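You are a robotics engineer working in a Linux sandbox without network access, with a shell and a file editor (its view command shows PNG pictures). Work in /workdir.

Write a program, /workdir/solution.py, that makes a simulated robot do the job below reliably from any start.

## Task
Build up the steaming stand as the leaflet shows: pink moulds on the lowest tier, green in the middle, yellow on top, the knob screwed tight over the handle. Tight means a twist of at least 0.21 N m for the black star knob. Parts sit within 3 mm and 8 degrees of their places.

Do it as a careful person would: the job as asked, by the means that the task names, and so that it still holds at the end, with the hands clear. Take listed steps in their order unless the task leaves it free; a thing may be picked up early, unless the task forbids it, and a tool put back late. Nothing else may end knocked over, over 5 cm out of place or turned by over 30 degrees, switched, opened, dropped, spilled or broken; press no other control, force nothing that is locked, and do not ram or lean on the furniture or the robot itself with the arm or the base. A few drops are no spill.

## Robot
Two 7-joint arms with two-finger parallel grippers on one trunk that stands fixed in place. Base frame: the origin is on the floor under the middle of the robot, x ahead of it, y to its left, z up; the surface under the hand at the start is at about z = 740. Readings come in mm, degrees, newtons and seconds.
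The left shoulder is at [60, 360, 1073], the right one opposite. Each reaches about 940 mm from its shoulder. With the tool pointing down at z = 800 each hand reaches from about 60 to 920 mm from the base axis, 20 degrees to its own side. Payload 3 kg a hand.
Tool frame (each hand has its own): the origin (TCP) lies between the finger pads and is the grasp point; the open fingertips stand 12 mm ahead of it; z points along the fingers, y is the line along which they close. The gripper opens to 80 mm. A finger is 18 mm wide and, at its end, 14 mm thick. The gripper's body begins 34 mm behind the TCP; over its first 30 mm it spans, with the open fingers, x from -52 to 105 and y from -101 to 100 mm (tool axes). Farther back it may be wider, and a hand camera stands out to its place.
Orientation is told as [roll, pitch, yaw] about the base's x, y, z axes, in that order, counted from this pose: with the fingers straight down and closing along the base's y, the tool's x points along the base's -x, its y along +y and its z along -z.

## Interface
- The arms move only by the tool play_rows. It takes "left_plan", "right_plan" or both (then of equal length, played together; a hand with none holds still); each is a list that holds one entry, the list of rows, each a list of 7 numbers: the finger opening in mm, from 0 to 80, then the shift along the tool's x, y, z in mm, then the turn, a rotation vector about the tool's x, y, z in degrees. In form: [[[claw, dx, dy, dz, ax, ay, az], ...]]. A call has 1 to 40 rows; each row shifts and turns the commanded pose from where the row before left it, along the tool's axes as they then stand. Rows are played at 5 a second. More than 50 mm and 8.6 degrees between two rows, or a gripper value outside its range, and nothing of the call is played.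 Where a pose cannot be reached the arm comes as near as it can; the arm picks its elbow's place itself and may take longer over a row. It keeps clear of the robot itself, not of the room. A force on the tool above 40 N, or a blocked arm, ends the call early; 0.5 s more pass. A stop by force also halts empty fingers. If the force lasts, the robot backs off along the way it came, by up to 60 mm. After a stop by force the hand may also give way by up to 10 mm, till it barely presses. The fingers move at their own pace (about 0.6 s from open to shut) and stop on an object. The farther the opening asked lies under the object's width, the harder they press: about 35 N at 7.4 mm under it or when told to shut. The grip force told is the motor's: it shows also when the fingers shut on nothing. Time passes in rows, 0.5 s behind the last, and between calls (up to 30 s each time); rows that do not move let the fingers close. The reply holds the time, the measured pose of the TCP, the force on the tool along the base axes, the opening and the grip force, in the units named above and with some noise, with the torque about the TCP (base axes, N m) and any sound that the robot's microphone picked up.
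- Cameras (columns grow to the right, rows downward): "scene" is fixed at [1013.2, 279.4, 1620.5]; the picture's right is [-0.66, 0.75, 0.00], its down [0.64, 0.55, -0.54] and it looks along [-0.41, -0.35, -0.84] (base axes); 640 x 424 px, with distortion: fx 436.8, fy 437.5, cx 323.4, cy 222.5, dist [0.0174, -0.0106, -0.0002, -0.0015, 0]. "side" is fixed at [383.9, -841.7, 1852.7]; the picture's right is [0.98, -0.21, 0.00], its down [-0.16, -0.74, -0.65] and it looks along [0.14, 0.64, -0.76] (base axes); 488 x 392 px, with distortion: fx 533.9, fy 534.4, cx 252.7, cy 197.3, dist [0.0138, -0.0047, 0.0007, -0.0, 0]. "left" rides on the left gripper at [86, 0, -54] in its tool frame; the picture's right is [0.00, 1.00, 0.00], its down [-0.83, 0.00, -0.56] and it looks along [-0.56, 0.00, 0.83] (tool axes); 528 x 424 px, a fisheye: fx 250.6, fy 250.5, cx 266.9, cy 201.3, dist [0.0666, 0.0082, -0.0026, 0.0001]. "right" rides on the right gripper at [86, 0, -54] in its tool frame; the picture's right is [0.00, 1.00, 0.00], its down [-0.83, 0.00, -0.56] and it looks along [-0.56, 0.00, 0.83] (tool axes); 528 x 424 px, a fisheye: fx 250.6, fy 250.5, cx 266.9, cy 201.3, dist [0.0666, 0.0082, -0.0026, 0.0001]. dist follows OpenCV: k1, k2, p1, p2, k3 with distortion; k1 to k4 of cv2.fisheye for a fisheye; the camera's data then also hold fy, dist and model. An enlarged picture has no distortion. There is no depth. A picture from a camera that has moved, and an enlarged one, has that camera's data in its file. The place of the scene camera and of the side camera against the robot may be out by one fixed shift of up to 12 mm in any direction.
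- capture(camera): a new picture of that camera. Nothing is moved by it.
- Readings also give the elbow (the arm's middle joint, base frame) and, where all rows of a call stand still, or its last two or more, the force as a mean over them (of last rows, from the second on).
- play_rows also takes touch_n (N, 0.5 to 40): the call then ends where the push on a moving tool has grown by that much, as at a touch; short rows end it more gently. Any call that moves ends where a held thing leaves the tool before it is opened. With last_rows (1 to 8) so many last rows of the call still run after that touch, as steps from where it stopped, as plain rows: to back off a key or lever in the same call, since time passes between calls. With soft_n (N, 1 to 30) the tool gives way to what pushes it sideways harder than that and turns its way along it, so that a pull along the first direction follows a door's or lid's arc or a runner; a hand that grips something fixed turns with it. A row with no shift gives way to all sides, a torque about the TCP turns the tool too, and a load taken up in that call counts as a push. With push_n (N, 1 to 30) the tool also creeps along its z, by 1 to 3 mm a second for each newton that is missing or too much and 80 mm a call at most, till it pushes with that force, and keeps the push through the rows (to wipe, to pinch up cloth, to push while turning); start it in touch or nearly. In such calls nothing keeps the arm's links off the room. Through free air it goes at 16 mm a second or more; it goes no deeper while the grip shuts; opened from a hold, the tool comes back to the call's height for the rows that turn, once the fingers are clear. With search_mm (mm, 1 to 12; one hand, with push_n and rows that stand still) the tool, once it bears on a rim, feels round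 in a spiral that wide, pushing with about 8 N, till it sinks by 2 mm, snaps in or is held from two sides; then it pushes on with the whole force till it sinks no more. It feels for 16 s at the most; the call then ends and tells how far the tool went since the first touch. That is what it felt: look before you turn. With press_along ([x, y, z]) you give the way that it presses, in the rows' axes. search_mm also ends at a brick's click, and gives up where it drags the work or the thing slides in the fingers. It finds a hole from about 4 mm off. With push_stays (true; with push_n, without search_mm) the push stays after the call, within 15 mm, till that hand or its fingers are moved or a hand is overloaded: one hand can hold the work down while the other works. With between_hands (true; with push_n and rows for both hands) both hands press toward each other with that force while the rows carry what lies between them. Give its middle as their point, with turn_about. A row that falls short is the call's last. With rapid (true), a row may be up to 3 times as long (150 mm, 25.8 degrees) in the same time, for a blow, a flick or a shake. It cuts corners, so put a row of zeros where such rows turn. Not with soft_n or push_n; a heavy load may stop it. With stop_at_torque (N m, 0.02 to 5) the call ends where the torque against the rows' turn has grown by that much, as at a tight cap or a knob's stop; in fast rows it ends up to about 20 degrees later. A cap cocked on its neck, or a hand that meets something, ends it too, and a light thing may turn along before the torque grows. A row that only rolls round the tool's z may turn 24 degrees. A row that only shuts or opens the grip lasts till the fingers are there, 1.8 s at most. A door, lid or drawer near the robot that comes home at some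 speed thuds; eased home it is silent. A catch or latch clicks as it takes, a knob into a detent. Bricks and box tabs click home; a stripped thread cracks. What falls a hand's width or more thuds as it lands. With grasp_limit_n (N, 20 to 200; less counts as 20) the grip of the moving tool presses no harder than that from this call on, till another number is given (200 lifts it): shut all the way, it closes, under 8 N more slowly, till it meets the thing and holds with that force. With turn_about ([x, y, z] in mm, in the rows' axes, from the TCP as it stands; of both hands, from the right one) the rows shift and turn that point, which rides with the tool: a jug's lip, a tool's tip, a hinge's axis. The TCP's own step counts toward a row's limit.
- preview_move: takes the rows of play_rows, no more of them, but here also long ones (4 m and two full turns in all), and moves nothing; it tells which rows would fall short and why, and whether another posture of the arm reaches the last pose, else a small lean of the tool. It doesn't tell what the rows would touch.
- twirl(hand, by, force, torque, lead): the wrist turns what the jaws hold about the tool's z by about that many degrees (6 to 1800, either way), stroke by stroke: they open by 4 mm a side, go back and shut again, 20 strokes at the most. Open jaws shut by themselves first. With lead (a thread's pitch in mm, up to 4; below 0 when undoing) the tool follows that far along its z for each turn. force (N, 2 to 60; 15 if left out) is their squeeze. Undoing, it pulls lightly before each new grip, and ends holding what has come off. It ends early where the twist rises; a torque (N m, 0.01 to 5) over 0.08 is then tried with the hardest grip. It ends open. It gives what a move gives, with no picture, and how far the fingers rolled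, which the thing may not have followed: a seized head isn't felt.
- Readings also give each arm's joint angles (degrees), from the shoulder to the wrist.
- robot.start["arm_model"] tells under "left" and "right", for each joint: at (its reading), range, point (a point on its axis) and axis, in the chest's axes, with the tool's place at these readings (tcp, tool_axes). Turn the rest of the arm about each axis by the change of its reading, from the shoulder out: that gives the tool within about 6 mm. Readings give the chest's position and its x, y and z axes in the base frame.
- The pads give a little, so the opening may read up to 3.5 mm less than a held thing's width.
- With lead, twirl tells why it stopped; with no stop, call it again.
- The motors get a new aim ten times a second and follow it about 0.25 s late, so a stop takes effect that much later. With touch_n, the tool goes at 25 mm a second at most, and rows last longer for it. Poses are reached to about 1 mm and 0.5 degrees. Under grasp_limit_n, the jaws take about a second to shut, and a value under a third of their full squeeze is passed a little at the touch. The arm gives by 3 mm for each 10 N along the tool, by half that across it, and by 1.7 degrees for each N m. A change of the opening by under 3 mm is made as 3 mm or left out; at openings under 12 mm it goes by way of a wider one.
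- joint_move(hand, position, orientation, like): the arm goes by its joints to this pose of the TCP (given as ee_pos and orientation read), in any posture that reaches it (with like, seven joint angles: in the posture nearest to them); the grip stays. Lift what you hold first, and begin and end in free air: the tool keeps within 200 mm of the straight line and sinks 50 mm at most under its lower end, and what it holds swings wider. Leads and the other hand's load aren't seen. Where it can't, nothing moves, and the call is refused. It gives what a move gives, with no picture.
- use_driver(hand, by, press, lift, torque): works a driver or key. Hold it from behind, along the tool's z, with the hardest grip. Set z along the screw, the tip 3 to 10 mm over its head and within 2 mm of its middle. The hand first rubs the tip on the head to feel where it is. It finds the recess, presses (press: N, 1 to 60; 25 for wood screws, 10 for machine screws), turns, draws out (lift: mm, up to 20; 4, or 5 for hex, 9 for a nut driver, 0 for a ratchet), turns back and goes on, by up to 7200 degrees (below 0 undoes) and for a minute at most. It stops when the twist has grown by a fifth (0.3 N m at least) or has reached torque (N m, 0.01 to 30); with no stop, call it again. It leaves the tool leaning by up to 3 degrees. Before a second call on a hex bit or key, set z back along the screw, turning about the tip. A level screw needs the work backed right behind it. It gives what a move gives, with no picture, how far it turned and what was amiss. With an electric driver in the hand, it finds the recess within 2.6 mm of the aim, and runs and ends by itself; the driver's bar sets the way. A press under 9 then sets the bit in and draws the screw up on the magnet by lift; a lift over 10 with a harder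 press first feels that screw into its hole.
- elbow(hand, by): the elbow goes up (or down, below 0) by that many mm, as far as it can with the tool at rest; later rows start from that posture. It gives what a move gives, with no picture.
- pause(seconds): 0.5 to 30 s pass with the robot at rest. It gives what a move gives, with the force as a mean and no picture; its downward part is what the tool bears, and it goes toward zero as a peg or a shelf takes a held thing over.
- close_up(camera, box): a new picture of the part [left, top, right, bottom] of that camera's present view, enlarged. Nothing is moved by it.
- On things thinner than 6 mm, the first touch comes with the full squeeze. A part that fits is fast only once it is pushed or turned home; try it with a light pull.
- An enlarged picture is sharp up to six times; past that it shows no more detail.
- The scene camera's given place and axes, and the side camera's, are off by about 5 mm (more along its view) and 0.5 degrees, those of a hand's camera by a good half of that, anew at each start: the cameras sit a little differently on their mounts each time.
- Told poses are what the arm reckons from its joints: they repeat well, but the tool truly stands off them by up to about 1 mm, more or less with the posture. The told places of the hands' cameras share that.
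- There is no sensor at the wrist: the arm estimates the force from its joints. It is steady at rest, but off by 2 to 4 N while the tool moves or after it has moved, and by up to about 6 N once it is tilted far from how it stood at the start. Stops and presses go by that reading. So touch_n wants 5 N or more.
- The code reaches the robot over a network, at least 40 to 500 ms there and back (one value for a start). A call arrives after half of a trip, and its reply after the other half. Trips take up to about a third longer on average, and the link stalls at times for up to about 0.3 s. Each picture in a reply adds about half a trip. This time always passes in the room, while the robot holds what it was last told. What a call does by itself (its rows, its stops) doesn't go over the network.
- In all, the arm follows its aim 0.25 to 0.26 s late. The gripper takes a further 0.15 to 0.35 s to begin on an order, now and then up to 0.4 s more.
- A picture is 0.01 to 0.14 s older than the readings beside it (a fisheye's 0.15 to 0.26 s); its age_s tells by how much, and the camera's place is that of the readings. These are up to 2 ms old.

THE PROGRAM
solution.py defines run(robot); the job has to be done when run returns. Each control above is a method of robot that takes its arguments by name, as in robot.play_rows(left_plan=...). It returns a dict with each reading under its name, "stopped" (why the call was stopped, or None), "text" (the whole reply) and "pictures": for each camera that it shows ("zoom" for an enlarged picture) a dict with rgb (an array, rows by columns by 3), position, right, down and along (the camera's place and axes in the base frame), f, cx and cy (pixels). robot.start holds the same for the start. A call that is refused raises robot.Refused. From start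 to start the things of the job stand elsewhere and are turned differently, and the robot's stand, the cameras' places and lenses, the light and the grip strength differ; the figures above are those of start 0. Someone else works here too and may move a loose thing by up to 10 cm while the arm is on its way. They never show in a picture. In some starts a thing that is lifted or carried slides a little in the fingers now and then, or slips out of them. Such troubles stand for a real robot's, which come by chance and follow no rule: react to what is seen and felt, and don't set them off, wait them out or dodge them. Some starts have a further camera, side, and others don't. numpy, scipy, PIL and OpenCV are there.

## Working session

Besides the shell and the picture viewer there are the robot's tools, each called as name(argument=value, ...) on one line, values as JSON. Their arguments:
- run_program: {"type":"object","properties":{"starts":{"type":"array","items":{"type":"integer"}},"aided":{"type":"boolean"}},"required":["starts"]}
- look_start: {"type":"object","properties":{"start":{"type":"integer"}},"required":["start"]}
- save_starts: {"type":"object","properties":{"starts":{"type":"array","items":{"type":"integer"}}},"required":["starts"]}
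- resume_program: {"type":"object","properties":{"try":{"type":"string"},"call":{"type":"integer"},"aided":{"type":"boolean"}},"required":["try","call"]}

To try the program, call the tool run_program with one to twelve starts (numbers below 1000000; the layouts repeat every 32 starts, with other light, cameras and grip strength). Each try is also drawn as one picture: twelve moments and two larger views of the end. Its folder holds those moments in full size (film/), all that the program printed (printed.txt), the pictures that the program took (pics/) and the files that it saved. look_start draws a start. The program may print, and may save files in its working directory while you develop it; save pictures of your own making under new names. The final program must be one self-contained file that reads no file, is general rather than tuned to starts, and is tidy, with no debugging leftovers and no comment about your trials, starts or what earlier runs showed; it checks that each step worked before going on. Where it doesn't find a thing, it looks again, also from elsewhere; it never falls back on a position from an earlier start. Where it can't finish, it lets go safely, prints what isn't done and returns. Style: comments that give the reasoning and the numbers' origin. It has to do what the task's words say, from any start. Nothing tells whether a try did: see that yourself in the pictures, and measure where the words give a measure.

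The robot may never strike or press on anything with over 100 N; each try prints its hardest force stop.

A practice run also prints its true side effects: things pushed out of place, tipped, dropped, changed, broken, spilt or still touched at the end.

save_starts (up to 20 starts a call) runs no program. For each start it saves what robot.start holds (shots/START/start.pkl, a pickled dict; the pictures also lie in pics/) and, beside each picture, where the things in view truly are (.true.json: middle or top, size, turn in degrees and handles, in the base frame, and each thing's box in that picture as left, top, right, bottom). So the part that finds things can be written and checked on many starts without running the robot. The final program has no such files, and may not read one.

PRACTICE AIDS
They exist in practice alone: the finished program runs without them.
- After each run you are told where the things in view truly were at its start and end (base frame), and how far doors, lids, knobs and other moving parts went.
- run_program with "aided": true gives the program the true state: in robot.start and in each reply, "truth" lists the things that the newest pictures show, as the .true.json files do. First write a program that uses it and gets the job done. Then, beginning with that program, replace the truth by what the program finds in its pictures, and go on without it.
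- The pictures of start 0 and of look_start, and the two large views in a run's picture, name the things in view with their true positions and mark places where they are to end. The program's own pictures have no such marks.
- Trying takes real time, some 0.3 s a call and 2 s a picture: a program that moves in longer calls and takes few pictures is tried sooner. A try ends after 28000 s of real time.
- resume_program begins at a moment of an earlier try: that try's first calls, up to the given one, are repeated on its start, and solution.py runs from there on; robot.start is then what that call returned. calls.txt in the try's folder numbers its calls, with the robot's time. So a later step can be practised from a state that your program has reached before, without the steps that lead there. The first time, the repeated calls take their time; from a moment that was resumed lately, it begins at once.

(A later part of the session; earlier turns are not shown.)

```bash
cd /workdir; cat dev/tails/debug.py; echo ------; cat dev/tails/exp.py; echo ------; cat dev/tails/t7.py; cat dev/build.sh; cat dev/ev.sh; nproc; free -g
```

```text
import time as _time, pickle as _pickle, os as _os
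from PIL import Image as _Image
np.set_printoptions(suppress=True,precision=2,linewidth=170)
_LOG=open('log.txt','w');_N=[0];_C=[0];_T=[0.0];_QUIET=[0]
def log(*a):
    _print(*[round(float(x),2) if isinstance(x,(float,np.floating)) else x for x in a],file=_LOG,flush=True)
_print=print
def print(*a):
    _print(f'[{_T[0]:.0f}s c{_C[0]}]',*a);log('PRINT',*a)
    if _R and 'truth' in _R[0].start:
        r=_R[0]._r.capture(camera='scene');_C[0]+=1;_Image.fromarray(r['pictures']['scene']['rgb']).save(f'setback{_C[0]}.png')
        log('TRUTH','; '.join(f"{x['name'].replace(' nest mould','')} {[int(v) for v in x['centre']]} t{x.get('tilt')}" for x in r['truth']))
_R=[]
def _tt(t): return (t.kind,t.at,t.axes,t.colour)
def _dump(name,view,things,spread,others,bearing):
    h=view.hand
    _pickle.dump((view.picture,view.tool,h.side,h.mount,h.bias,h.brown,[_tt(t) for t in things],spread,[_tt(t) for t in others],bearing),open(name,'wb'))
_fit=fit
def fit(view,things,spread,others=(),bearing=0.0,**k):
    f=_fit(view,things,spread,others,bearing,**k)
    raw=view.picture.get('model')=='fisheye'
    if raw and _QUIET[0]: return f
    _N[0]+=1;n=_N[0]
    log(f'fit {n}',view.hand.side,things[0].name,len(things),'m',float(f.match),'s',float(f.sight),'at',f.thing.at,'yaw',float(f.thing.yaw),'lean',float(f.thing.lean),'d',f.thing.at-things[0].at)
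    im=(255*(view.rgb/255.)**0.75).astype(np.uint8).copy()
    for u,w in view.project(view.outline(f.things,others)[0]):
        if abs(u)<3000 and abs(w)<3000: cv2.circle(im,(int(u*8),int(w*8)),8,(255,0,0),-1,cv2.LINE_AA,3)
    cv2.putText(im,f'{n} {things[0].name} {f.match:.2f} {f.sight:.2f}',(4,34),0,0.6,(0,255,255),1,cv2.LINE_AA)
    _Image.fromarray(im).save(f'fit{n:03d}.jpg',quality=85)
    _dump(f'fit{n:03d}.pkl',view,things,spread,others,bearing)
    return f
_review=Job.review
def _r(self,view):
    _N[0]+=1;n=_N[0];_dump(f'view{n:03d}.pkl',view,self.loose,None,self.stand,0)
    _QUIET[0]=1;t=_time.process_time();_review(self,view);_QUIET[0]=0
    log(f'view {n}',view.hand.side,view.eye,'missing',self.missing(),'cpu',_time.process_time()-t)
Job.review=_r
_play=Hand.play
def _p(self,rows,**o):
    r='?'
    try: r=_play(self,rows,**o);return r
    finally: log(f'  play c{_C[0]}',self.side,len(rows),{k:v for k,v in o.items() if k!='press_along'} or '','->',self.pose,'w',float(self.width),'F',self.force,'J',np.round(self.joints).astype(int),(r or '')[:230].replace('the force on the tool changed by as much as was asked; the commanded pose now lies on','TOUCH@').split('@')[0])
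Hand.play=_p
_move=Hand.move
def _m(self,*goals,**o):
    P=[self.pose]
    for g in goals:
        c=g-P[-1];P+=list(np.linspace(P[-1],g,int(max(np.linalg.norm(c[:3])/20,np.hypot(*c[3:])/8))+2)[1:])
    pred=self.arm.follow(self.joints,np.array(P)[None])[0][0,-1]
    r=_move(self,*goals,**o)
    if not r and goals and (np.abs(pred-self.joints).max()>8 or np.abs(goals[-1]-self.pose).max()>2): log('   PRED',np.round(pred-self.joints),'miss',self.pose-goals[-1])
    return r
Hand.move=_m
_W={}
_SEEN={}
def _moves(T):
    for x in T:
        c=np.array(x['centre'],float);old=_SEEN.setdefault(x['name'],[])
        if c[2]>770 and 'base' not in x['name']: continue
        d=min([np.linalg.norm(c-o) for o in old],default=0)
        if d>5 or not old:
            if old and ('mould' not in x['name'] or len(old)>=4) and ('tier' not in x['name'] or len(old)>=2): log(f'   NEWPLACE c{_C[0]} t={_T[0]:.0f}',x['name'],c,'tilt',x.get('tilt'),'nearest old',float(d))
            old.append(c)
def _watch(T):
    _moves(T)
    b=[x for x in T if 'base' in x['name']]
    if not b: return
    c=np.array(b[0]['centre']);out=[];bad=''
    for x in T:
        d=np.array(x['centre'])-c
        if np.hypot(*d[:2])>85 or x is b[0] or x['centre'][2]<770: continue
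        n=x['name'].split()[0 if 'mould' in x['name'] else -1]
        if 'mould' in x['name']:
            dz=x['centre'][2]-dict(pink=775,green=821,yellow=867)[n]
            if dz>15: continue
            a=np.degrees(np.arctan2(d[1],d[0]))-b[0]['yaw'];q=int(a%360//90);key=(n,q)
            dy=wrap(x['yaw']-b[0]['yaw']-_W.get(key,x['yaw']-b[0]['yaw']));_W[key]=x['yaw']-b[0]['yaw']
            if abs(dz)>2.5 or x['tilt']>6: bad=' BAD'
            if abs(dy)>2.5 or abs(dz)>2.5 or x['tilt']>6: out.append(f"{n[0]}{q}:dz{dz:.0f} t{x['tilt']} dyaw{dy:.0f}")
        elif np.hypot(*d[:2])<5: out.append(f"{n}:z{x['centre'][2]:.0f} t{x['tilt']} y{wrap(x['yaw']-b[0]['yaw'],90):.0f}")
    log(f'   WATCH c{_C[0]}{bad} base',c[:2],b[0]['yaw'],' | '.join(out))
class _Robot:
    def __init__(s,r): s._r=r;s.start=r.start;s.Refused=r.Refused;s.last=None;s.n=0;s.t0=_time.time()
    def __getattr__(s,k):
        f=getattr(s._r,k)
        def g(**a):
            s.n+=1
            if s.n>1000 or _time.time()-s.t0>1500: raise SystemExit('guard: too long')
            _C[0]+=1;r=f(**a);_T[0]=r.get('clock',_T[0]);s.last=r
            if k not in('play_rows','capture','close_up') or 'search_mm' in a or 'stop_at_torque' in a: log('   CALL',k,{x:y for x,y in a.items() if 'plan' not in x},'|',r['stopped'],'|',' '.join(l for l in r['text'].split('\n') if not l.startswith(('left_','right_','chest','clock')))[:500])
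            if k in('capture','close_up') and 'truth' in r: _watch(r['truth'])
            snd=[l for l in r['text'].split('\n') if 'sound' in l.lower() or 'heard' in l.lower()]
            if snd: log('   SOUND',snd)
            return r
        return g
def _state(J):
    return dict(stand=[_tt(t) for t in J.stand],loose=[_tt(t) for t in J.loose],span=J.span,setbacks=J.setbacks,
                hands=[{k:(_tt(v) if isinstance(v,Thing) else v.__dict__ if k=='arm' else v) for k,v in h.__dict__.items() if k!='robot'} for h in J.hands])
def _restore(robot,path):
    S=_pickle.load(open(path,'rb'));J=Job.__new__(Job);J.robot=robot;J.span=S['span'];J.setbacks=S.get('setbacks',0);J.tried=[]
    J.stand=[Thing(*t) for t in S['stand']];J.loose=[Thing(*t) for t in S['loose']];J.hands=[]
    for d in S['hands']:
        h=Hand.__new__(Hand);h.__dict__.update(d);h.robot=robot
        h.arm=Linkage.__new__(Linkage);h.arm.__dict__.update(d['arm']);h.held=d['held'] and Thing(*d['held']);J.hands.append(h)
    _C[0]=int(path.split('state')[-1].split('.')[0])
    return J
def _mark(name):
    f=getattr(Job,name)
    def g(self,*a,**k):
        _pickle.dump(_state(self),open(f'state{_C[0]}.pkl','wb'))
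        log(f'== {name} c{_C[0]} t={_T[0]:.0f}',*[(x.name,x.at) if isinstance(x,Thing) else x.side if isinstance(x,Hand) else x for x in a[:2]])
        return f(self,*a,**k)
    setattr(Job,name,g)
for _n in ('advance','free_hands','pick','screw_on','slide_on','relay','inspect'): _mark(_n)
_run=run
def run(robot):
    _R.append(_Robot(robot));_moves(robot.start.get('truth',[]));_run(_R[0])
------

_X=open('exp.txt','a')
def _say(*a): _print(*a,file=_X,flush=True)
def _snap(robot):
    r=robot._r.capture(camera='scene');T=r['truth'];_C[0]+=1
    b=[x for x in T if 'base' in x['name']][0];c=np.array(b['centre']);S={}
    for x in T:
        d=np.array(x['centre'])-c
        if np.hypot(*d[:2])>85 or x is b or x['centre'][2]<800: continue
        if 'mould' in x['name']: k=x['name'][0]+str(int((np.degrees(np.arctan2(d[1],d[0]))-b['yaw'])%360//90))
        else: k='T%d'%round((x['centre'][2]-790)/46)
        S[k]=(x['centre'][2],x['tilt'],x['yaw'] if k[0]!='T' else wrap(x['yaw']-b['yaw'],90),d[:2])
    _B[0]=(b['centre'][:2],b['yaw'],b['tilt'])
    return S
_B=[0]
_LAST=[{}]
def _see(robot,label):
    A,B=_LAST[0],_snap(robot);_LAST[0]=B
    _say(f'  {label:14s}',' '.join(f"{k}:z{B[k][0]:.0f},t{B[k][1]},"+(f"y{B[k][2]:.0f}" if k[0]=='T' else f"d{wrap(B[k][2]-A[k][2]) if k in A else 0:.0f}") for k in sorted(B)))
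    return any(v[1]>8 or (k in A and k[0]!="T" and abs(v[0]-A[k][0])>6) for k,v in B.items())
def _resume(robot,path,side):
    robot=_Robot(robot);J=_restore(robot,path)
    for h in J.hands: h.read(robot.start)
    h=[h for h in J.hands if h.side==side][0];h.claw=0.0;h.held=None
    return robot,J,h
def _news(robot,label):
    """Reports only what has changed; returns the largest turn of a mould."""
    A,B=_LAST[0],_snap(robot);_LAST[0]=B
    d={k:abs(wrap(B[k][2]-A[k][2])) if k in A else 0 for k in B}
    ch=[k for k in sorted(B) if k not in A or d[k]>(1.5 if k[0]!='T' else 0.5) or abs(B[k][0]-A[k][0])>1.5 or abs(B[k][1]-A[k][1])>1.5]
    if ch: _say(f'  {label:14s}',' '.join(f"{k}:z{B[k][0]:.0f},t{B[k][1]},"+(f"y{B[k][2]:.0f}" if k[0]=='T' else f"d{wrap(B[k][2]-A[k][2]) if k in A else 0:.0f}") for k in ch))
    return max(d.values())
------

def run(robot):
    robot=_Robot(robot);J=_restore(robot,'/workdir/runs/040_start8/state309.pkl')
    h=[h for h in J.hands if h.held][0]
    J.lower(h,0,THREAD+4);h.held=None
    _news(robot,'start')
    for by,force in [(360,3)]*4+[(-360,3)]*3+[(360,2)]*3+[(-360,6)]*3+[(360,6)]*3:
        t=_T[0];r=robot.twirl(hand=h.side,by=by,force=force,lead=1.25*np.sign(by));h.read(r)
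        _say(by,force,f't{_T[0]-t:.0f}',h.pose,h.width,h.force,_B[0],r['stopped'],' '.join(l for l in r['text'].split('\n') if not l.startswith(('left_','right_','chest','clock','left j')))[:200])
        _news(robot,'')
#!/bin/bash
# build.sh [tails...]
cd /workdir
cat dev/src/*.py > dev/core.py
cp dev/core.py solution.py
for t in "$@"; do cat dev/tails/$t.py >> solution.py; done
python3 -c "import ast;ast.parse(open('solution.py').read())" && wc -l solution.py
#!/bin/bash
# ev.sh RUNDIR : the steps on the loose tiers with what the truth showed
grep -E "WATCH|mould end|^== (adv|sli|ins|rel|scr)|PRINT|SOUND|^left|^slid|^twist" $1/log.txt | awk '/slide_on/{f=1} f' | sed 's/base \[[^]]*\] [-0-9.]*//; s/tier:/T/g; s/WATCH//; s/ t=.*//' | grep -vE "BAD.*[gy][0-3]:dz(9|10|11|12) t[012] dyaw0" | grep -v "== adv" | awk '{k=$0; sub(/c[0-9]+/,"",k); gsub(/ dyaw0/,"",k)} k!=p {print} {p=k}' | cut -c1-170
2
               total        used        free      shared  buff/cache   available
Mem:               3           0           2           0           0           3
Swap:              0           0           0
```

```bash
cd /workdir; ls runs | tail -8; cat runs/042_start8/exp.txt | cut -c1-420 | head -50; tail -5 runs/042_start8/calls.txt | cut -c1-200; cat runs/042_start8/printed.txt | head -20; ls runs/042_start8
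```

```text
038_start9
039_start9
040_start1
040_start5
040_start8
040_start9
041_start8
042_start8
  start          T1:z837,t0,y-1 T2:z883,t0,y-1 T3:z913,t0,y0 g0:z821,t0,d0 g1:z821,t0,d0 g2:z821,t0,d0 g3:z821,t0,d0 y0:z867,t0,d0 y1:z867,t0,d0 y2:z867,t0,d0 y3:z867,t0,d0
360 3 t20 [722.7  -22.1  947.66  61.79   0.7 ] 45.2 [ 0.8  0.2 -0.2] ([724.0, -23.0], -88.0, 0) None fingers rolled: 360.0 strokes: 3
360 3 t30 [722.7  -21.9  946.16  61.38   1.1 ] 45.2 [2.5 1.  1.1] ([724.0, -23.0], -88.0, 0) None fingers rolled: 360.0 strokes: 4
360 3 t31 [723.   -20.5  944.96  61.66   1.2 ] 45.2 [0.8 0.5 0.2] ([724.0, -22.0], -88.0, 0) None fingers rolled: 360.0 strokes: 4
360 3 t32 [723.3  -20.3  944.86  61.16   1.4 ] 45.2 [1.3 1.1 0.5] ([724.0, -21.0], -88.0, 0) None fingers rolled: 360.0 strokes: 4
                 T3:z913,t0,y-1
-360 3 t27 [723.5  -20.6  946.66 241.78  -1.3 ] 44.9 [ 0.1  0.3 -0.5] ([725.0, -20.0], -88.0, 0) None fingers rolled: -360.0 strokes: 3
                 T3:z913,t0,y0
-360 3 t35 [723.7  -20.5  948.56 242.1   -0.9 ] 44.9 [ 0.9  0.7 -1. ] ([725.0, -20.0], -88.0, 0) None fingers rolled: -360.0 strokes: 3
-360 3 t36 [724.1  -20.3  950.16 242.12  -1.1 ] 44.9 [0.8 0.7 1. ] ([725.0, -20.0], -88.0, 0) None fingers rolled: -360.0 strokes: 3
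360 2 t22 [723.7  -20.2  948.76  61.82   1.2 ] 44.9 [0.3 0.3 0.7] ([725.0, -20.0], -88.0, 0) None fingers rolled: 360.0 strokes: 3
360 2 t31 [723.2  -19.6  947.16  61.64   1.5 ] 44.9 [0.8 0.3 1.8] ([725.0, -20.0], -88.0, 0) None fingers rolled: 360.0 strokes: 4
                 T3:z913,t0,y-1
360 2 t30 [723.5  -19.   946.16  61.75   1.3 ] 44.9 [ 1.1  0.1 -0.4] ([724.0, -20.0], -88.0, 0) None fingers rolled: 360.0 strokes: 4
                 T3:z913,t0,y0
-360 6 t27 [723.4  -19.9  947.46 241.64  -1.  ] 44.9 [ 0.3  1.1 -0.2] ([724.0, -20.0], -89.0, 0) None fingers rolled: -360.0 strokes: 3
-360 6 t36 [723.3  -19.3  948.26 241.93  -0.6 ] 44.9 [1.8 0.8 0.4] ([724.0, -20.0], -89.0, 0) None fingers rolled: -360.0 strokes: 3
-360 6 t46 [722.8  -18.8  949.76 242.12  -0.5 ] 44.9 [0.1 0.1 1. ] ([724.0, -19.0], -89.0, 0) None fingers rolled: -360.0 strokes: 5
360 6 t21 [722.3  -18.3  948.06  62.01   0.3 ] 44.9 [ 1.8 -1.5  1.8] ([724.0, -18.0], -88.0, 0) None fingers rolled: 360.0 strokes: 3
360 6 t30 [721.3  -17.4  946.76  61.23   0.5 ] 44.9 [ 0.2  0.7 -0.2] ([724.0, -18.0], -88.0, 0) None fingers rolled: 360.0 strokes: 4
360 6 t32 [720.6  -17.4  945.06  61.22   0.3 ] 45.2 [ 2.3 -0.4  0.5] ([722.0, -18.0], -89.0, 0) None fingers rolled: 360.0 strokes: 4
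                 y0:z867,t0,d-2 y1:z867,t0,d-2
345 1201.6 s capture
346 1231.4 s twirl
347 1231.9 s capture
348 1263.2 s twirl
349 1263.6 s capture
calls.txt
exp.txt
film
film.png
fit001.jpg
fit001.pkl
fit002.jpg
fit002.pkl
fit003.jpg
fit003.pkl
fit004.jpg
fit004.pkl
log.txt
pics
printed.txt
solution.py
```

```bash
cd /workdir; for s in 1 5 8 9; do echo "=== $s"; dev/ev.sh runs/040_start$s | head -70; done 2>&1 | cut -c1-150 | head -170
```

```text
=== 1
== slide_on c123
    c125  
left 0 2.85
slid [0.   0.6  0.14]
    c133  Tz837 t0 y0
mould end [ 0.59  0.06 -0.53]
    c150  Tz837 t2 y0
mould end [ 0.05  0.11 -0.37]
    c167  Tz837 t0 y0
mould end [ 0.24 -0.25  0.24]
    c184  Tz837 t0 y0
mould end [ 0.89  0.3  -0.66]
    c200 BAD  Tz837 t0 y-1 | g3:dz6 t21 dyaw-3 | g0:dz0 t0 dyaw-3 | g1:dz9 t0 dyaw7 | g2:dz7 t43 dyaw10
PRINT Setback: the stand is no longer where it was seen.
PRINT Setback: the stand cannot be found.
PRINT Not done, because the stand cannot be found. Still to go on: 1 x tier, 1 x green mould, 4 x yellow mould, 1 x handle, 1 x knob.
=== 5
== slide_on c128
    c130  
left 0 3.95
slid [-0.41  0.2  -0.25]
    c138  Tz837 t0 y0
mould end [-0.17  0.5  -0.64]
    c155  Tz837 t1 y0
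mould end [-0.42 -0.2   2.12]
    c172  Tz837 t0 y0 | g1:dz0 t0 dyaw-4
    c175  Tz837 t0 y0
mould end [-0.1  -0.29 -0.53]
    c190  Tz837 t0 y-1 | g1:dz0 t0 dyaw20 | g3:dz0 t0 dyaw26
    c192  Tz837 t0 y-1
mould end [ 0.15 -0.27 -0.19]
    c206  Tz837 t0 y-1
== inspect c206
    c208  Tz837 t0 y-1
== slide_on c216
    c219  Tz837 t0 y-1
left 0 2.72
slid [-0.18 -0.22 -0.29]
    c227  Tz837 t0 y-1 | Tz883 t0 y0
mould end [ 0.23  0.17 -0.5 ]
    c244  Tz837 t0 y-1 | Tz883 t2 y1
mould end [-0.34  0.02 -0.84]
    c261  Tz837 t0 y-1 | Tz883 t0 y1
mould end [ 0.11 -0.   -0.25]
    c278  Tz837 t0 y-1 | Tz883 t0 y1
mould end [-0.08 -0.05 -0.32]
    c294  Tz837 t0 y-1 | Tz883 t0 y1
== inspect c294
    c296  Tz837 t0 y-1 | Tz883 t0 y1
== slide_on c304
    c306  Tz837 t0 y-1 | Tz883 t0 y1
left 0 2.8
slid [ 0.05 -0.07 -0.6 ]
    c314  Tz837 t0 y-1 | Tz883 t0 y1 | handle:z913 t0 y4
== inspect c314
    c316  Tz837 t0 y-1 | Tz883 t0 y1 | handle:z913 t0 y4
== screw_on c325
    c327  Tz837 t0 y-1 | Tz883 t0 y1 | handle:z913 t0 y4
left 0 7.68
twist 0.44 -0.13
    c434 BAD  Tz837 t0 y2 | g0:dz0 t0 dyaw-9 | g1:dz0 t0 dyaw11 | g2:dz6 t29 dyaw11 | g3:dz0 t0 dyaw20 | Tz883 t0 y-1 | y0:dz0 t0 dyaw7 | y3:dz5 t21 d
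== inspect c434
    c436 BAD  Tz837 t0 y2 | g2:dz6 t29 dyaw0 | Tz883 t0 y-1 | y3:dz5 t21 dyaw0 | handle:z913 t0 y0
PRINT Setback: a yellow mould does not sit in its ring.
    c440 BAD  Tz837 t0 y2 | g2:dz6 t29 dyaw0 | Tz883 t0 y-1 | y3:dz5 t21 dyaw0 | handle:z913 t0 y0
== relay c443
    c446 BAD  Tz837 t0 y2 | g2:dz6 t29 dyaw0 | Tz883 t0 y-1 | y3:dz5 t21 dyaw0 | handle:z913 t0 y0
    c465 BAD  Tz837 t0 y2 | g2:dz6 t29 dyaw0 | Tz883 t0 y-1 | y3:dz5 t21 dyaw0 | y2:dz10 t2 dyaw10 | handle:z913 t0 y0
mould end [-0.14  0.12  0.31]
    c473 BAD  Tz837 t0 y2 | g2:dz6 t29 dyaw0 | Tz883 t0 y-1 | y3:dz5 t21 dyaw0 | handle:z913 t0 y0
== inspect c473
    c475 BAD  Tz837 t0 y2 | g2:dz6 t29 dyaw0 | Tz883 t0 y-1 | y3:dz5 t21 dyaw0 | handle:z913 t0 y0
PRINT Setback: a yellow mould does not sit in its ring.
    c479 BAD  Tz837 t0 y2 | g2:dz6 t29 dyaw0 | Tz883 t0 y-1 | y3:dz5 t21 dyaw0 | handle:z913 t0 y0
== relay c482
    c485 BAD  Tz837 t0 y2 | g2:dz6 t29 dyaw0 | Tz883 t0 y-1 | y3:dz5 t21 dyaw0 | handle:z913 t0 y0
    c497 BAD  Tz837 t0 y1 | g2:dz6 t29 dyaw0 | Tz883 t0 y-1 | handle:z913 t0 y0
    c505 BAD  Tz837 t0 y1 | g2:dz6 t29 dyaw0 | Tz883 t0 y-1 | y3:dz11 t0 dyaw-83 | handle:z913 t0 y0
mould end [ 0.16 -0.78 -0.85]
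    c511 BAD  Tz837 t0 y1 | g2:dz6 t29 dyaw0 | Tz883 t0 y-1 | handle:z913 t0 y0
== inspect c511
    c513 BAD  Tz837 t0 y1 | g2:dz6 t29 dyaw0 | Tz883 t0 y-1 | handle:z913 t0 y0
PRINT Done: all parts are on the stand, and the knob is tight.
=== 8
== slide_on c117
    c119  
left 0 2.91
slid [ 0.39 -0.08  0.52]
    c127  Tz837 t0 y0
mould end [-0.05 -0.13 -1.14]
    c143  Tz837 t2 y0
mould end [ 0.19 -1.16 -1.  ]
    c160  Tz837 t0 y-1
mould end [-0.4   0.35 -1.6 ]
    c176  Tz837 t0 y-1
mould end [ 0.36 -0.09 -0.58]
    c193  Tz837 t0 y-1
== inspect c193
    c195  Tz837 t0 y-1
== slide_on c203
    c205  Tz837 t0 y-1
left 0 3.34
slid [ 0.55  0.15 -0.06]
    c213  Tz837 t0 y-1 | Tz883 t0 y0
mould end [0.05 0.2  0.01]
    c229  Tz837 t0 y-1 | Tz883 t1 y0
mould end [-0.14  0.04 -0.51]
    c245  Tz837 t0 y-1 | Tz883 t0 y0
mould end [-0.14  0.25 -1.67]
    c262  Tz837 t0 y-1 | Tz883 t0 y-1
mould end [ 0.09  0.04 -1.05]
    c279  Tz837 t0 y-1 | Tz883 t0 y-1
== inspect c279
    c281  Tz837 t0 y-1 | Tz883 t0 y-1
== slide_on c289
    c291  Tz837 t0 y-1 | Tz883 t0 y-1
left 0 3.02
slid [ 0.1  -0.25 -1.18]
    c299  Tz837 t0 y-1 | Tz883 t0 y-1 | handle:z913 t0 y0
== inspect c299
    c301  Tz837 t0 y-1 | Tz883 t0 y-1 | handle:z913 t0 y0
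== screw_on c309
    c311  Tz837 t0 y-1 | Tz883 t0 y-1 | handle:z913 t0 y0
left 0 7.7
twist 0.3 0.02
    c410 BAD  Tz837 t0 y-2 | g0:dz6 t21 dyaw-6 | g1:dz7 t38 dyaw-23 | g3:dz6 t17 dyaw17 | g2:dz6 t28 dyaw-1 | Tz883 t0 y0 | y3:dz0 t0 dyaw9 | y2:dz0 t
== inspect c410
PRINT Setback: the stand is no longer where it was seen.
PRINT Setback: the stand cannot be found.
== inspect c504
PRINT Setback: a yellow mould does not sit in its ring.
PRINT Setback: the stand cannot be found.
== relay c602
PRINT Setback: the right arm finds no way with the yellow mould.
PRINT Not done, because the right arm finds no way with the yellow mould. Still to go on: 1 x yellow mould.
=== 9
== slide_on c120
    c122  
left 0 3.15
slid [ 0.3  -0.7   0.15]
    c130  Tz837 t0 y-1
mould end [-0.19  0.35 -0.62]
    c147  Tz837 t1 y-1
mould end [ 0.29  0.2  -0.83]
    c164  Tz837 t0 y-1
mould end [ 0.25 -0.05 -0.54]
    c182  Tz837 t0 y-1
mould end [ 0.3   0.67 -0.8 ]
    c199 BAD  Tz837 t0 y3 | g0:dz10 t70 dyaw1 | g2:dz6 t21 dyaw34 | g3:dz0 t0 dyaw21 | g1:dz6 t18 dyaw-20
PRINT Setback: the stand is no longer where it was seen.
    c203 BAD  Tz837 t0 y3 | g0:dz10 t70 dyaw0 | g2:dz6 t21 dyaw0 | g1:dz6 t18 dyaw0
== relay c207
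    c209 BAD  Tz837 t0 y3 | g0:dz10 t70 dyaw0 | g2:dz6 t21 dyaw0 | g1:dz6 t18 dyaw0
    c220 BAD  Tz837 t0 y4 | g0:dz10 t69 dyaw-4 | g1:dz6 t16 dyaw-1
    c226 BAD  Tz837 t0 y4 | g0:dz10 t69 dyaw0 | g1:dz6 t16 dyaw0
    c228 BAD  Tz837 t0 y4 | g0:dz10 t69 dyaw0 | g2:dz10 t0 dyaw9 | g1:dz6 t16 dyaw0
PRINT Setback: the stand is no longer where it was seen.
    c231 BAD  Tz837 t0 y4 | g0:dz10 t69 dyaw0 | g1:dz6 t16 dyaw0
    c251 BAD  Tz837 t0 y4 | g0:dz10 t69 dyaw0 | g2:dz10 t0 dyaw9 | g1:dz6 t16 dyaw0
mould end [ 0.52  0.4  -0.07]
    c259 BAD  Tz837 t0 y4 | g0:dz10 t69 dyaw0 | g1:dz6 t16 dyaw0
== inspect c259
    c261 BAD  Tz837 t0 y4 | g0:dz10 t69 dyaw0 | g1:dz6 t16 dyaw0
PRINT Setback: a green mould does not sit in its ring.
    c265 BAD  Tz837 t0 y4 | g0:dz10 t69 dyaw0 | g1:dz6 t16 dyaw0
== relay c268
    c271 BAD  Tz837 t0 y4 | g0:dz10 t69 dyaw0 | g1:dz6 t16 dyaw0
    c282 BAD  Tz837 t0 y4 | g0:dz10 t68 dyaw0
    c290 BAD  Tz837 t0 y4 | g0:dz10 t68 dyaw0 | g1:dz11 t0 dyaw3
```

```bash
cd /workdir; for s in 1 9; do grep -B9 "mould end" runs/040_start$s/log.txt | grep -E "play|mould|PRED" | tail -22 | cut -c1-210; echo; done; grep -A40 "== screw_on" runs/040_start5/log.txt | cut -c1-230 | head -50
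```

```text
fit 132 right green mould 1 m 0.96 s 1.05 at [ 625.04 -177.73  818.  ] yaw 140.44 lean 0.51 d [-0.12  0.04 -0.03]
fit 133 right green mould 1 m 0.94 s 0.96 at [ 625.03 -177.89  817.91] yaw 141.86 lean 0.93 d [-0.12 -0.11 -0.12]
mould off [-0.26 -0.42 10.  ]
  play c162 right 5 {'touch_n': 7.0} -> [ 624.8  -180.3   837.58   89.01   35.7 ] w 52.9 F [-1.1  1.  -0.3] J [-42  46  54 123   1  24  90] 
  play c163 right 11 {'touch_n': 7.0} -> [ 625.3  -180.4   834.38   89.03   35.5 ] w 52.9 F [-1.7  0.8  2.6] J [-41  46  53 122   1  24  91] 
mould end [ 0.05  0.11 -0.37]
mould off [ 0.25  0.69 44.6 ]
  play c177 right 5 {'touch_n': 7.0} -> [625.4  -96.9  845.68 319.77  44.4 ] w 52.7 F [-3.1  2.6  1.2] J [-15  49  56 113 -97  74 -48] 
fit 141 right green mould 1 m 0.93 s 0.93 at [626.96 -97.62 818.54] yaw -9.91 lean 0.36 d [-0.03  0.35 -0.13]
fit 142 right green mould 1 m 0.91 s 0.93 at [627.57 -98.1  819.08] yaw -9.89 lean 2.39 d [ 0.58 -0.13  0.41]
mould off [-0.16  0.15 10.54]
  play c179 right 5 {'touch_n': 7.0} -> [625.5  -97.   837.48 319.8   43.9 ] w 52.7 F [-1.2  3.1  1.9] J [-15  49  55 113 -97  74 -47] 
  play c180 right 10 {'touch_n': 7.0} -> [625.8  -97.3  835.38 319.77  44.4 ] w 52.7 F [-3.5  3.9  2.6] J [-14  50  55 112 -98  74 -47] 
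mould end [ 0.24 -0.25  0.24]
mould off [-0.14  0.49 46.33]
  play c193 right 5 {'touch_n': 7.0} -> [ 705.6  -181.6   843.88  129.9    45.  ] w 52.8 F [-1.6  2.3  2.5] J [-21  63  41  72   1  79  59] 
fit 150 right green mould 1 m 0.94 s 0.9 at [ 704.42 -178.9   817.87] yaw 169.68 lean 0.65 d [-0.01  0.24 -0.26]
fit 151 right green mould 1 m 0.92 s 0.9 at [ 704.11 -178.5   818.2 ] yaw 169.99 lean 2.01 d [-0.32  0.64  0.07]
mould off [-0.83  0.36  9.87]
  play c195 right 5 {'touch_n': 7.0} -> [ 706.5  -182.2   837.28  130.46   44.5 ] w 52.8 F [-3.8 -1.   0.6] J [-21  64  41  72   1  79  58] 
  play c196 right 12 {'touch_n': 7.0} -> [ 707.2  -181.4   833.38  130.14   44.4 ] w 52.8 F [-2.4  0.7  3.5] J [-20  64  41  71   1  78  58] 
mould end [ 0.89  0.3  -0.66]

fit 322 left yellow mould 1 m 0.99 s 0.93 at [675.9  -61.05 864.4 ] yaw -179.6 lean 0.94 d [-0.33 -0.23 -0.09]
fit 323 left yellow mould 1 m 0.99 s 0.93 at [675.73 -61.36 864.16] yaw -179.58 lean 1.84 d [-0.5  -0.53 -0.33]
mould off [-0.84 -0.33 10.4 ]
  play c429 left 5 {'touch_n': 7.0} -> [675.8  -61.7  883.9   59.48  36.1 ] w 52.6 F [-1.5  0.9 -1.4] J [ 58  57 -25  66 -16  68 -71] 
  play c430 left 11 {'touch_n': 7.0} -> [675.7  -62.9  880.5   59.48  36.1 ] w 52.6 F [-1.8  1.6 -1.4] J [ 58  57 -25  66 -16  68 -71] 
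mould end [ 0.32 -0.95 -0.47]
mould off [-2.21 -0.86  9.83]
  play c604 right 5 {'touch_n': 7.0} -> [756.4  -53.2  891.35 119.47  25.1 ] w 52.9 F [-2.6 -0.1  1. ] J [16 56  3 60 24 72 70] 
fit 381 right yellow mould 1 m 0.6 s 0.94 at [755.8  -51.78 864.28] yaw -0.35 lean 0.78 d [0.18 0.12 0.44]
fit 382 right yellow mould 1 m 0.66 s 0.94 at [755.85 -51.84 864.23] yaw 1.67 lean 0.73 d [0.23 0.07 0.4 ]
mould off [ 0.19  0.49 10.28]
  play c606 right 5 {'touch_n': 7.0} -> [755.2  -54.8  884.85 119.47  25.5 ] w 52.9 F [-5.8  0.3  4.1] J [16 55  3 62 24 70 69] 
  play c607 right 13 {'touch_n': 7.0} -> [756.4  -53.8  879.85 119.96  25.  ] w 52.9 F [-3.3 -0.5  3.3] J [16 56  3 61 24 70 69] 
mould end [ 0.39 -0.05 -1.22]
mould off [ 1.23  0.75 44.63]
  play c640 left 5 {'touch_n': 7.0} -> [751.7  28.4 890.6 249.7  35.3] w 52.9 F [-0.6 -0.2  0.6] J [19 54 -2 64 40 68 70] 
fit 406 left yellow mould 1 m 0.95 s 0.94 at [751.82  26.82 864.16] yaw 0.07 lean 0.75 d [-0.23  0.03  0.02]
fit 407 left yellow mould 1 m 0.95 s 0.91 at [751.68  26.4  864.48] yaw -1.0 lean 2.16 d [-0.37 -0.38  0.34]
mould off [ 0.79  0.03 10.16]
  play c642 left 5 {'touch_n': 7.0} -> [750.8   28.   883.1  249.27  34.6 ] w 52.9 F [ 0.3 -0.3  1.3] J [20 55 -2 65 40 68 70] 
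  play c643 left 11 {'touch_n': 7.0} -> [750.9   27.9  880.1  249.54  34.8 ] w 52.9 F [-0.2  1.4  4. ] J [20 55 -2 64 40 68 70] 
mould end [ 0.03 -0.24 -0.35]

== screw_on c325 t=644 right
  play c326 right 18  -> [744.6  -20.5  966.66 131.7   -0.1 ] w 29.0 F [ 0.5 -1.7  1.1] J [ 54  58 -50  61  41  77  59] 
   WATCH c327 base [699.  31.] -79.0 tier:z837 t0 y-1 | tier:z883 t0 y1 | handle:z913 t0 y4
fit 241 right knob 1 m 0.95 s 0.93 at [744.65 -19.98 946.58] yaw -48.47 lean 0.24 d [-0.03  0.66  0.08]
fit 242 right knob 1 m 0.95 s 0.93 at [744.66 -19.99 946.58] yaw -48.45 lean 0.23 d [-0.02  0.66  0.08]
   WATCH c328 base [699.  31.] -79.0 tier:z837 t0 y-1 | tier:z883 t0 y1 | handle:z913 t0 y4
fit 243 right post 1 m 0.99 s 0.88 at [698.68  31.62 740.  ] yaw 8.5 lean 0.0 d [-0.7   0.99 -0.  ]
fit 244 right post 1 m 0.99 s 0.88 at [698.66  31.65 740.  ] yaw 8.33 lean 0.0 d [ 0.52 -0.23 -0.  ]
  play c329 right 8  -> [698.9   32.4  959.36 131.2   -0.1 ] w 29.0 F [ 0.2 -3.   1.3] J [ 62  55 -49  68  40  74  63] 
  play c330 right 5 {'touch_n': 7.0} -> [698.9   31.3  947.16 131.2    0.  ] w 29.0 F [ 2.1 -2.6  2. ] J [ 62  56 -50  69  42  73  62] stopped in row 1 (right hand): TOUCH
left 0 7.68
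   CALL play_rows {'stop_at_torque': 0.3, 'push_n': 15, 'push_stays': True} | None | right joints allow a turn about the tool's z of: [40.0, -310.0]
  play c331 right 4 {'stop_at_torque': 0.3, 'push_n': 15, 'push_stays': True} -> [698.8   31.3  947.06 109.9   -0.  ] w 29.0 F [-3.  -3.1 15.7] J [ 63  57 -52  68  43  74  83] 
  play c332 right 6 {'push_n': 1} -> [698.8   31.2  947.06 109.9   -0.  ] w 29.0 F [ 0.3 -1.3 -0.5] J [ 63  57 -52  69  43  74  83] 
  play c333 right 1  -> [698.6   31.7  947.76 110.    -0.4 ] w 46.0 F [ 0.1 -1.3  1.7] J [ 63  57 -52  69  43  74  83] 
  play c334 right 1  -> [698.6   31.6  947.56 109.9   -0.4 ] w 46.0 F [ 0.1 -1.3  1.8] J [ 63  57 -52  69  43  74  83] 
  play c335 right 13  -> [698.5   31.1  947.96 380.     0.  ] w 46.0 F [-0.5 -0.9  1.8] J [  39   44  -11   71    8   65 -172] 
  play c336 right 5  -> [699.3   31.5  947.06 379.6    0.1 ] w 46.0 F [-0.7 -1.3  1.3] J [  39   44  -11   71    8   65 -172] 
  play c337 right 1  -> [699.2   31.5  947.06 379.6    0.1 ] w 29.0 F [-0.7 -1.1  1.3] J [  39   44  -11   71    8   65 -172] 
  play c338 right 1  -> [699.2   31.5  947.06 379.6    0.1 ] w 29.0 F [-0.7 -1.1  1.2] J [  39   44  -11   71    8   65 -172] 
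   CALL play_rows {'stop_at_torque': 0.3, 'push_n': 15, 'push_stays': True} | None | right joints allow a turn about the tool's z of: [50.0, -300.0]
  play c339 right 15 {'stop_at_torque': 0.3, 'push_n': 15, 'push_stays': True} -> [698.9   32.3  946.06 123.7   -0.1 ] w 29.0 F [-3.2  0.6 15.4] J [ 58  52 -42  70  34  70  73] 
  play c340 right 6 {'push_n': 1} -> [699.1   32.   946.26 123.7    0.  ] w 29.0 F [-1.   1.3 -0.1] J [ 58  52 -42  70  34  70  73] 
  play c341 right 1  -> [699.2   31.3  947.96 123.7    0.  ] w 46.0 F [ 1.  -0.5  1.4] J [ 58  52 -42  70  34  70  72] 
  play c342 right 1  -> [699.1   31.4  947.66 123.7    0.  ] w 46.0 F [ 1.  -0.5  1.4] J [ 58  52 -42  70  34  70  72] 
  play c343 right 11  -> [699.3   31.3  947.86 348.9    0.2 ] w 46.0 F [-0.2 -0.7  0.7] J [  35   44   -5   72    4   64 -139] 
  play c344 right 5  -> [698.9   31.2  946.36 348.5   -0.1 ] w 46.0 F [-0.9 -0.9  0.7] J [  35   44   -5   71    4   65 -139] 
  play c345 right 1  -> [698.5   32.   945.56 348.6   -0.4 ] w 29.0 F [-2.1 -0.1  1.2] J [  35   44   -5   71    4   65 -139] 
  play c346 right 1  -> [698.5   32.   945.56 348.6   -0.4 ] w 29.0 F [-2.  -0.1  1.2] J [  35   44   -5   71    4   65 -139] 
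   CALL play_rows {'stop_at_torque': 0.3, 'push_n': 15, 'push_stays': True} | None | right joints allow a turn about the tool's z of: [50.0, -300.0]
  play c347 right 13 {'stop_at_torque': 0.3, 'push_n': 15, 'push_stays': True} -> [699.5   31.2  944.76 125.4   -0.1 ] w 29.0 F [-0.3 -3.7 13.8] J [ 54  50 -35  70  28  68  73] 
  play c348 right 6 {'push_n': 1} -> [699.5   31.2  944.76 125.4   -0.1 ] w 29.0 F [ 4.6 -2.1  1.1] J [ 54  50 -35  71  28  68  73] 
  play c349 right 1  -> [698.7   31.6  943.66 125.4    0.2 ] w 46.0 F [-0.1 -1.6  1.3] J [ 54  50 -35  70  28  69  74] 
  play c350 right 1  -> [698.9   31.6  943.86 125.4    0.2 ] w 46.0 F [-0.1 -1.5  1.3] J [ 54  50 -35  70  28  69  73] 
  play c351 right 11  -> [698.1   31.5  943.36 350.7   -0.4 ] w 46.0 F [ 1.  -0.5  1.3] J [  30   44    3   71   -2   65 -138] 
  play c352 right 5  -> [699.5   31.3  946.56 350.5    0.3 ] w 46.0 F [-0.1 -1.   2. ] J [  30   44    3   72   -2   64 -138] 
  play c353 right 1  -> [699.4   31.5  946.56 350.5    0.3 ] w 29.0 F [2.9 1.6 1.8] J [  30   44    3   72   -2   64 -138] 
  play c354 right 1  -> [699.5   31.5  946.56 350.5    0.3 ] w 29.0 F [2.4 0.2 1.3] J [  30   44    3   72   -2   64 -138] 
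   CALL play_rows {'stop_at_torque': 0.3, 'push_n': 15, 'push_stays': True} | None | right joints allow a turn about the tool's z of: [50.0, -300.0]
  play c355 right 13 {'stop_at_torque': 0.3, 'push_n': 15, 'push_stays': True} -> [698.8   32.5  945.56 128.5    0.  ] w 29.0 F [-4.6 -4.5 13.8] J [ 51  48 -29  70  23  67  72] 
  play c356 right 6 {'push_n': 1} -> [698.9   32.5  945.56 128.5    0.  ] w 29.0 F [-2.4 -0.9  1.2] J [ 51  48 -29  70  23  67  72] 
```

```bash
cd /workdir; ls runs/040_start5 | grep -v "^fit\|^view\|^state\|^setback"; for s in 5 8; do grep -B34 "^twist" runs/040_start$s/log.txt | grep -E "play|twist" | cut -c1-175 | head -40; done; grep -rh "twist" runs/0[23]*/log.txt runs/0[23]*/exp.txt 2>/dev/null | head -20 | cut -c1-200
```

```text
calls.txt
film
film.png
log.txt
pics
printed.txt
solution.py
  play c401 right 1  -> [698.2   32.4  941.26 361.1    0.  ] w 29.0 F [1.9 1.  0.8] J [  14   48   27   71  -21   66 -140] 
  play c402 right 1  -> [698.2   32.3  941.26 361.1    0.  ] w 29.0 F [2.  0.9 0.8] J [  14   48   27   71  -21   66 -140] 
   CALL play_rows {'stop_at_torque': 0.3, 'push_n': 15, 'push_stays': True} | None | right joints allow a turn about the tool's z of: [60.0, -300.0]
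  play c403 right 13 {'stop_at_torque': 0.3, 'push_n': 15, 'push_stays': True} -> [699.6   32.1  940.06 137.7   -0.  ] w 29.0 F [-2.1 -1.5 16. ] J [ 38  45 -10  71   8  64  70
  play c404 right 6 {'push_n': 1} -> [699.1   31.9  940.06 137.5    0.1 ] w 29.0 F [-0.6 -1.7  0.6] J [ 38  45 -10  72   8  64  70] 
  play c405 right 1  -> [699.    31.4  942.46 137.5    0.1 ] w 46.0 F [-0.8 -2.8  1.8] J [ 38  45 -10  72   8  64  70] 
  play c406 right 1  -> [698.9   31.5  942.16 137.5    0.1 ] w 46.0 F [-0.8 -2.9  1.8] J [ 38  45 -10  72   8  64  70] 
  play c407 right 11  -> [699.4   31.7  942.66 363.1   -0.2 ] w 46.0 F [-0.5 -1.5  0.4] J [  13   48   28   70  -22   67 -141] 
  play c408 right 5  -> [698.5   31.   939.16 362.5   -0.2 ] w 46.0 F [-0.5 -1.1  0.8] J [  13   48   28   71  -22   67 -141] 
  play c409 right 1  -> [698.5   32.1  939.26 362.5   -0.2 ] w 29.0 F [0.3 1.8 0.9] J [  13   48   28   71  -22   67 -141] 
  play c410 right 1  -> [698.4   32.1  939.26 362.5   -0.2 ] w 29.0 F [0.6 1.8 0.9] J [  13   48   28   71  -22   67 -141] 
   CALL play_rows {'stop_at_torque': 0.3, 'push_n': 15, 'push_stays': True} | stopped in row 10 (right hand): the torque grew by the amount asked; the commanded pose is now th
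  play c411 right 13 {'stop_at_torque': 0.3, 'push_n': 15, 'push_stays': True} -> [698.9   30.8  938.66 243.    -0.2 ] w 29.0 F [-0.8 -2.6  0.4] J [ 25  44   9  72  -7  64 -28
  play c412 right 7 {'push_n': 15, 'push_stays': True} -> [699.6   33.2  938.66 238.    -0.5 ] w 29.0 F [ 0.1 -0.1 14.1] J [ 26  45   8  72  -6  63 -24] 
  play c413 right 1 {'push_n': 15, 'push_stays': True} -> [699.7   33.3  938.56 235.8   -0.7 ] w 29.0 F [-0.9 -1.1 15.9] J [ 26  45   8  72  -6  63 -21] 
  play c414 right 1 {'push_n': 15, 'push_stays': True} -> [700.2   33.2  938.66 233.7   -0.7 ] w 29.0 F [ 0.9  0.6 14.4] J [ 26  45   8  72  -6  63 -20] 
  play c415 right 1 {'push_n': 15, 'push_stays': True} -> [700.2   32.7  938.66 232.    -0.7 ] w 29.0 F [-0.2 -0.2 15. ] J [ 27  45   7  72  -6  63 -18] 
  play c416 right 1 {'push_n': 15, 'push_stays': True} -> [700.1   33.2  938.56 229.9   -0.7 ] w 29.0 F [-0.3 -3.1 15.5] J [ 27  45   7  72  -5  63 -16] 
  play c417 right 1 {'push_n': 15, 'push_stays': True} -> [700.2   32.9  938.56 227.5   -0.7 ] w 29.0 F [ 1.9 -0.3 13.7] J [ 27  45   6  72  -5  63 -14] 
  play c418 right 1 {'push_n': 15, 'push_stays': True} -> [699.8   32.9  938.56 225.7   -0.6 ] w 29.0 F [-1.5 -3.2 16. ] J [ 27  45   6  72  -5  63 -12] 
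  play c419 right 1 {'push_n': 15, 'push_stays': True} -> [700.3   33.3  938.46 224.    -0.6 ] w 29.0 F [-0.2 -1.  14.4] J [ 28  45   6  72  -4  63 -10] 
  play c420 right 1 {'push_n': 15, 'push_stays': True} -> [700.    33.2  938.46 221.6   -0.5 ] w 29.0 F [-2.4 -1.5 15.5] J [28 45  5 72 -4 63 -8] 
  play c421 right 6 {'push_n': 1} -> [699.5   32.4  938.56 220.7   -0.4 ] w 29.0 F [3.9 0.2 0.1] J [28 44  5 72 -4 63 -7] 
  play c422 right 1  -> [699.7   32.4  938.56 220.8   -0.3 ] w 46.0 F [ 0.  -1.6  0.2] J [28 45  5 72 -4 64 -7] 
  play c423 right 1  -> [699.7   32.5  938.46 220.8   -0.3 ] w 46.0 F [ 0.  -1.6  0.1] J [28 45  5 72 -4 64 -7] 
  play c424 right 1  -> [699.4   32.9  938.66 237.    -0.3 ] w 46.0 F [ 0.2 -1.3  1.6] J [ 26  45   8  72  -6  64 -22] 
  play c425 right 1  -> [699.5   32.4  938.16 234.6   -0.2 ] w 46.0 F [-0.1 -1.6  1.3] J [ 26  45   8  72  -6  64 -20] 
  play c426 right 1  -> [698.6   32.9  938.46 232.7   -0.3 ] w 46.0 F [-0.7 -1.7  2.3] J [ 27  45   7  72  -6  64 -18] 
  play c427 right 1  -> [699.1   32.5  938.46 230.7   -0.3 ] w 46.0 F [-0.7 -1.4  0.3] J [ 27  45   7  72  -6  64 -17] 
  play c428 right 1  -> [699.2   32.1  938.36 228.8   -0.2 ] w 46.0 F [-0.6 -1.7  1.1] J [ 27  45   7  72  -5  64 -15] 
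  play c429 right 1  -> [699.3   32.   938.36 227.    -0.2 ] w 46.0 F [ 0.5 -1.2  0.5] J [ 27  45   6  72  -5  64 -13] 
  play c430 right 1  -> [699.4   31.9  938.36 224.7   -0.2 ] w 46.0 F [ 2.1 -0.6  1. ] J [ 27  45   6  72  -5  64 -11] 
  play c431 right 1  -> [699.4   31.9  938.26 222.8   -0.2 ] w 46.0 F [ 1.6 -1.8  0.9] J [28 45  6 72 -4 64 -9] 
  play c432 right 1  -> [699.3   31.9  938.46 220.8   -0.2 ] w 46.0 F [ 2.  -0.8  0.9] J [28 45  5 72 -4 64 -7] 
twist 0.44 -0.13
  play c377 left 1  -> [722.1  -22.5  940.46 202.1   -0.3 ] w 29.0 F [-1.9  2.2  0.1] J [32 48 -3 65  2 67 51] 
  play c378 left 1  -> [722.1  -22.5  940.46 202.1   -0.3 ] w 29.0 F [-1.9  2.2  0. ] J [32 48 -3 65  2 67 51] 
   CALL play_rows {'stop_at_torque': 0.3, 'push_n': 15, 'push_stays': True} | None | left joints allow a turn about the tool's z of: [50.0, -300.0]
  play c379 left 14 {'stop_at_torque': 0.3, 'push_n': 15, 'push_stays': True} -> [726.2  -23.3  939.76 -23.2    0.8 ] w 29.0 F [ 9.8  0.9 16. ] J [  11   53   33   63  -28   7
  play c380 left 6 {'push_n': 1} -> [724.2  -22.   939.66 -23.2    0.4 ] w 29.0 F [3.6 1.8 1.2] J [  10   53   33   63  -28   70 -162] 
  play c381 left 1  -> [724.4  -22.   939.76 -23.1    0.4 ] w 46.1 F [ 1.1 -0.8  0.1] J [  10   53   33   63  -28   70 -162] 
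  play c382 left 1  -> [724.4  -21.8  939.56 -23.1    0.4 ] w 46.1 F [ 1.1 -0.8  0. ] J [  10   53   33   63  -28   70 -162] 
  play c383 left 11  -> [722.9  -23.4  938.86 202.    -0.3 ] w 46.1 F [1.3 1.2 0.2] J [32 48 -3 64  2 67 51] 
  play c384 left 5  -> [721.9  -23.7  938.86 201.6   -0.3 ] w 46.1 F [2.1 0.8 1. ] J [32 48 -3 64  2 67 51] 
  play c385 left 1  -> [721.4  -21.9  939.96 201.7   -0.5 ] w 29.0 F [-1.8  4.3  2.4] J [32 48 -3 66  2 66 51] 
  play c386 left 1  -> [721.4  -22.   939.96 201.7   -0.5 ] w 29.0 F [-1.7  4.2  2.3] J [32 48 -3 66  2 66 51] 
   CALL play_rows {'stop_at_torque': 0.3, 'push_n': 15, 'push_stays': True} | stopped in row 9 (left hand): the torque grew by the amount asked; the commanded pose is now the 
  play c387 left 13 {'stop_at_torque': 0.3, 'push_n': 15, 'push_stays': True} -> [722.6  -25.4  939.16  89.9   -0.3 ] w 29.0 F [2.8 0.5 1. ] J [ 20  49  16  65 -13  67 -54] st
  play c388 left 7 {'push_n': 15, 'push_stays': True} -> [722.9  -25.4  939.06  84.6   -0.4 ] w 29.0 F [-2.6  0.4 14.2] J [ 20  50  17  64 -14  67 -59] 
  play c389 left 1 {'push_n': 15, 'push_stays': True} -> [723.   -25.4  939.06  82.71  -0.4 ] w 29.0 F [-1.2  1.6 14.7] J [ 20  49  17  65 -14  67 -61] 
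  play c390 left 1 {'push_n': 15, 'push_stays': True} -> [723.1  -25.4  939.06  80.41  -0.4 ] w 29.0 F [-1.6  1.9 13.5] J [ 19  50  18  65 -14  67 -63] 
  play c391 left 1 {'push_n': 15, 'push_stays': True} -> [723.4  -25.5  938.96  78.81  -0.3 ] w 29.0 F [-1.3  3.3 15.9] J [ 19  49  18  65 -15  67 -65] 
  play c392 left 1 {'push_n': 15, 'push_stays': True} -> [723.9  -25.5  938.56  76.71  -0.3 ] w 29.0 F [-1.2  0.1 14.5] J [ 19  50  18  65 -15  67 -67] 
  play c393 left 1 {'push_n': 15, 'push_stays': True} -> [724.2  -25.5  938.56  74.6   -0.2 ] w 29.0 F [ 3.8 -0.3 13.1] J [ 19  50  18  64 -15  67 -69] 
  play c394 left 1 {'push_n': 15, 'push_stays': True} -> [724.3  -25.5  938.46  72.9   -0.2 ] w 29.0 F [-0.8  0.6 15.2] J [ 19  50  18  64 -15  67 -70] 
  play c395 left 1 {'push_n': 15, 'push_stays': True} -> [724.4  -25.6  938.46  70.9   -0.1 ] w 29.0 F [ 0.7  0.4 14.8] J [ 18  50  19  64 -16  67 -72] 
  play c396 left 1 {'push_n': 15, 'push_stays': True} -> [724.8  -25.5  938.66  69.1   -0.1 ] w 29.0 F [-0.9  0.5 16.9] J [ 18  50  19  64 -16  67 -74] 
  play c397 left 6 {'push_n': 1} -> [724.1  -25.5  938.56  68.3    0.  ] w 29.0 F [ 2.3 -1.7  1. ] J [ 18  50  19  65 -16  67 -75] 
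  play c398 left 1  -> [723.8  -25.5  938.36  67.9    0.1 ] w 46.1 F [ 0.1  0.  -0.1] J [ 18  50  19  64 -16  67 -75] 
  play c399 left 1  -> [723.8  -25.5  938.26  67.9    0.1 ] w 46.1 F [ 0.2 -0.1  0. ] J [ 18  50  19  64 -16  67 -75] 
  play c400 left 1  -> [723.3  -25.6  938.66  84.4   -0.1 ] w 46.1 F [ 1.6 -0.2  0.2] J [ 20  50  17  64 -14  67 -60] 
  play c401 left 1  -> [723.4  -25.2  938.56  81.8   -0.1 ] w 46.1 F [1.3 0.5 0.6] J [ 20  50  17  64 -14  67 -62] 
  play c402 left 1  -> [723.3  -25.5  938.66  80.1   -0.1 ] w 46.1 F [ 0.5 -0.9 -0.3] J [ 19  50  17  64 -14  67 -64] 
  play c403 left 1  -> [723.3  -25.5  938.66  78.1   -0.1 ] w 46.1 F [ 1.2  0.3 -1.1] J [ 19  50  18  64 -15  67 -66] 
  play c404 left 1  -> [723.3  -25.5  938.66  76.2   -0.1 ] w 46.1 F [ 1.   0.2 -0.7] J [ 19  50  18  64 -15  67 -67] 
  play c405 left 1  -> [723.3  -25.5  938.66  73.9   -0.1 ] w 46.1 F [ 1.7  0.2 -0.1] J [ 19  50  18  64 -15  67 -69] 
  play c406 left 1  -> [723.2  -25.7  938.76  72.    -0.1 ] w 46.1 F [1.  0.2 0.4] J [ 19  50  19  64 -15  67 -71] 
  play c407 left 1  -> [723.4  -25.5  938.76  69.99   0.3 ] w 46.1 F [1.6 0.1 0.4] J [ 18  50  19  65 -16  67 -73] 
  play c408 left 1  -> [723.3  -25.6  938.56  68.     0.2 ] w 46.1 F [ 0.8 -0.7  0.6] J [ 18  50  19  65 -16  67 -75] 
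twist 0.3 0.02
twist -0.06 0.07
twist 0.07 0.13
twist -0.09 0.01
twist 0.22 -0.02
twist 0.1 -0.1
twist 0.12 -0.01
twist 0.11 0.09
twist 0.11 -0.06
twist 0.03 -0.07
twist 0.02 0.12
twist -0.05 -0.04
twist -0.04 -0.02
twist -0.01 0.09
twist 0.06 0.02
twist 0.5 0.06
twist 0.4 -0.16
twist 0.43 -0.08
twist 0.31 -0.13
```

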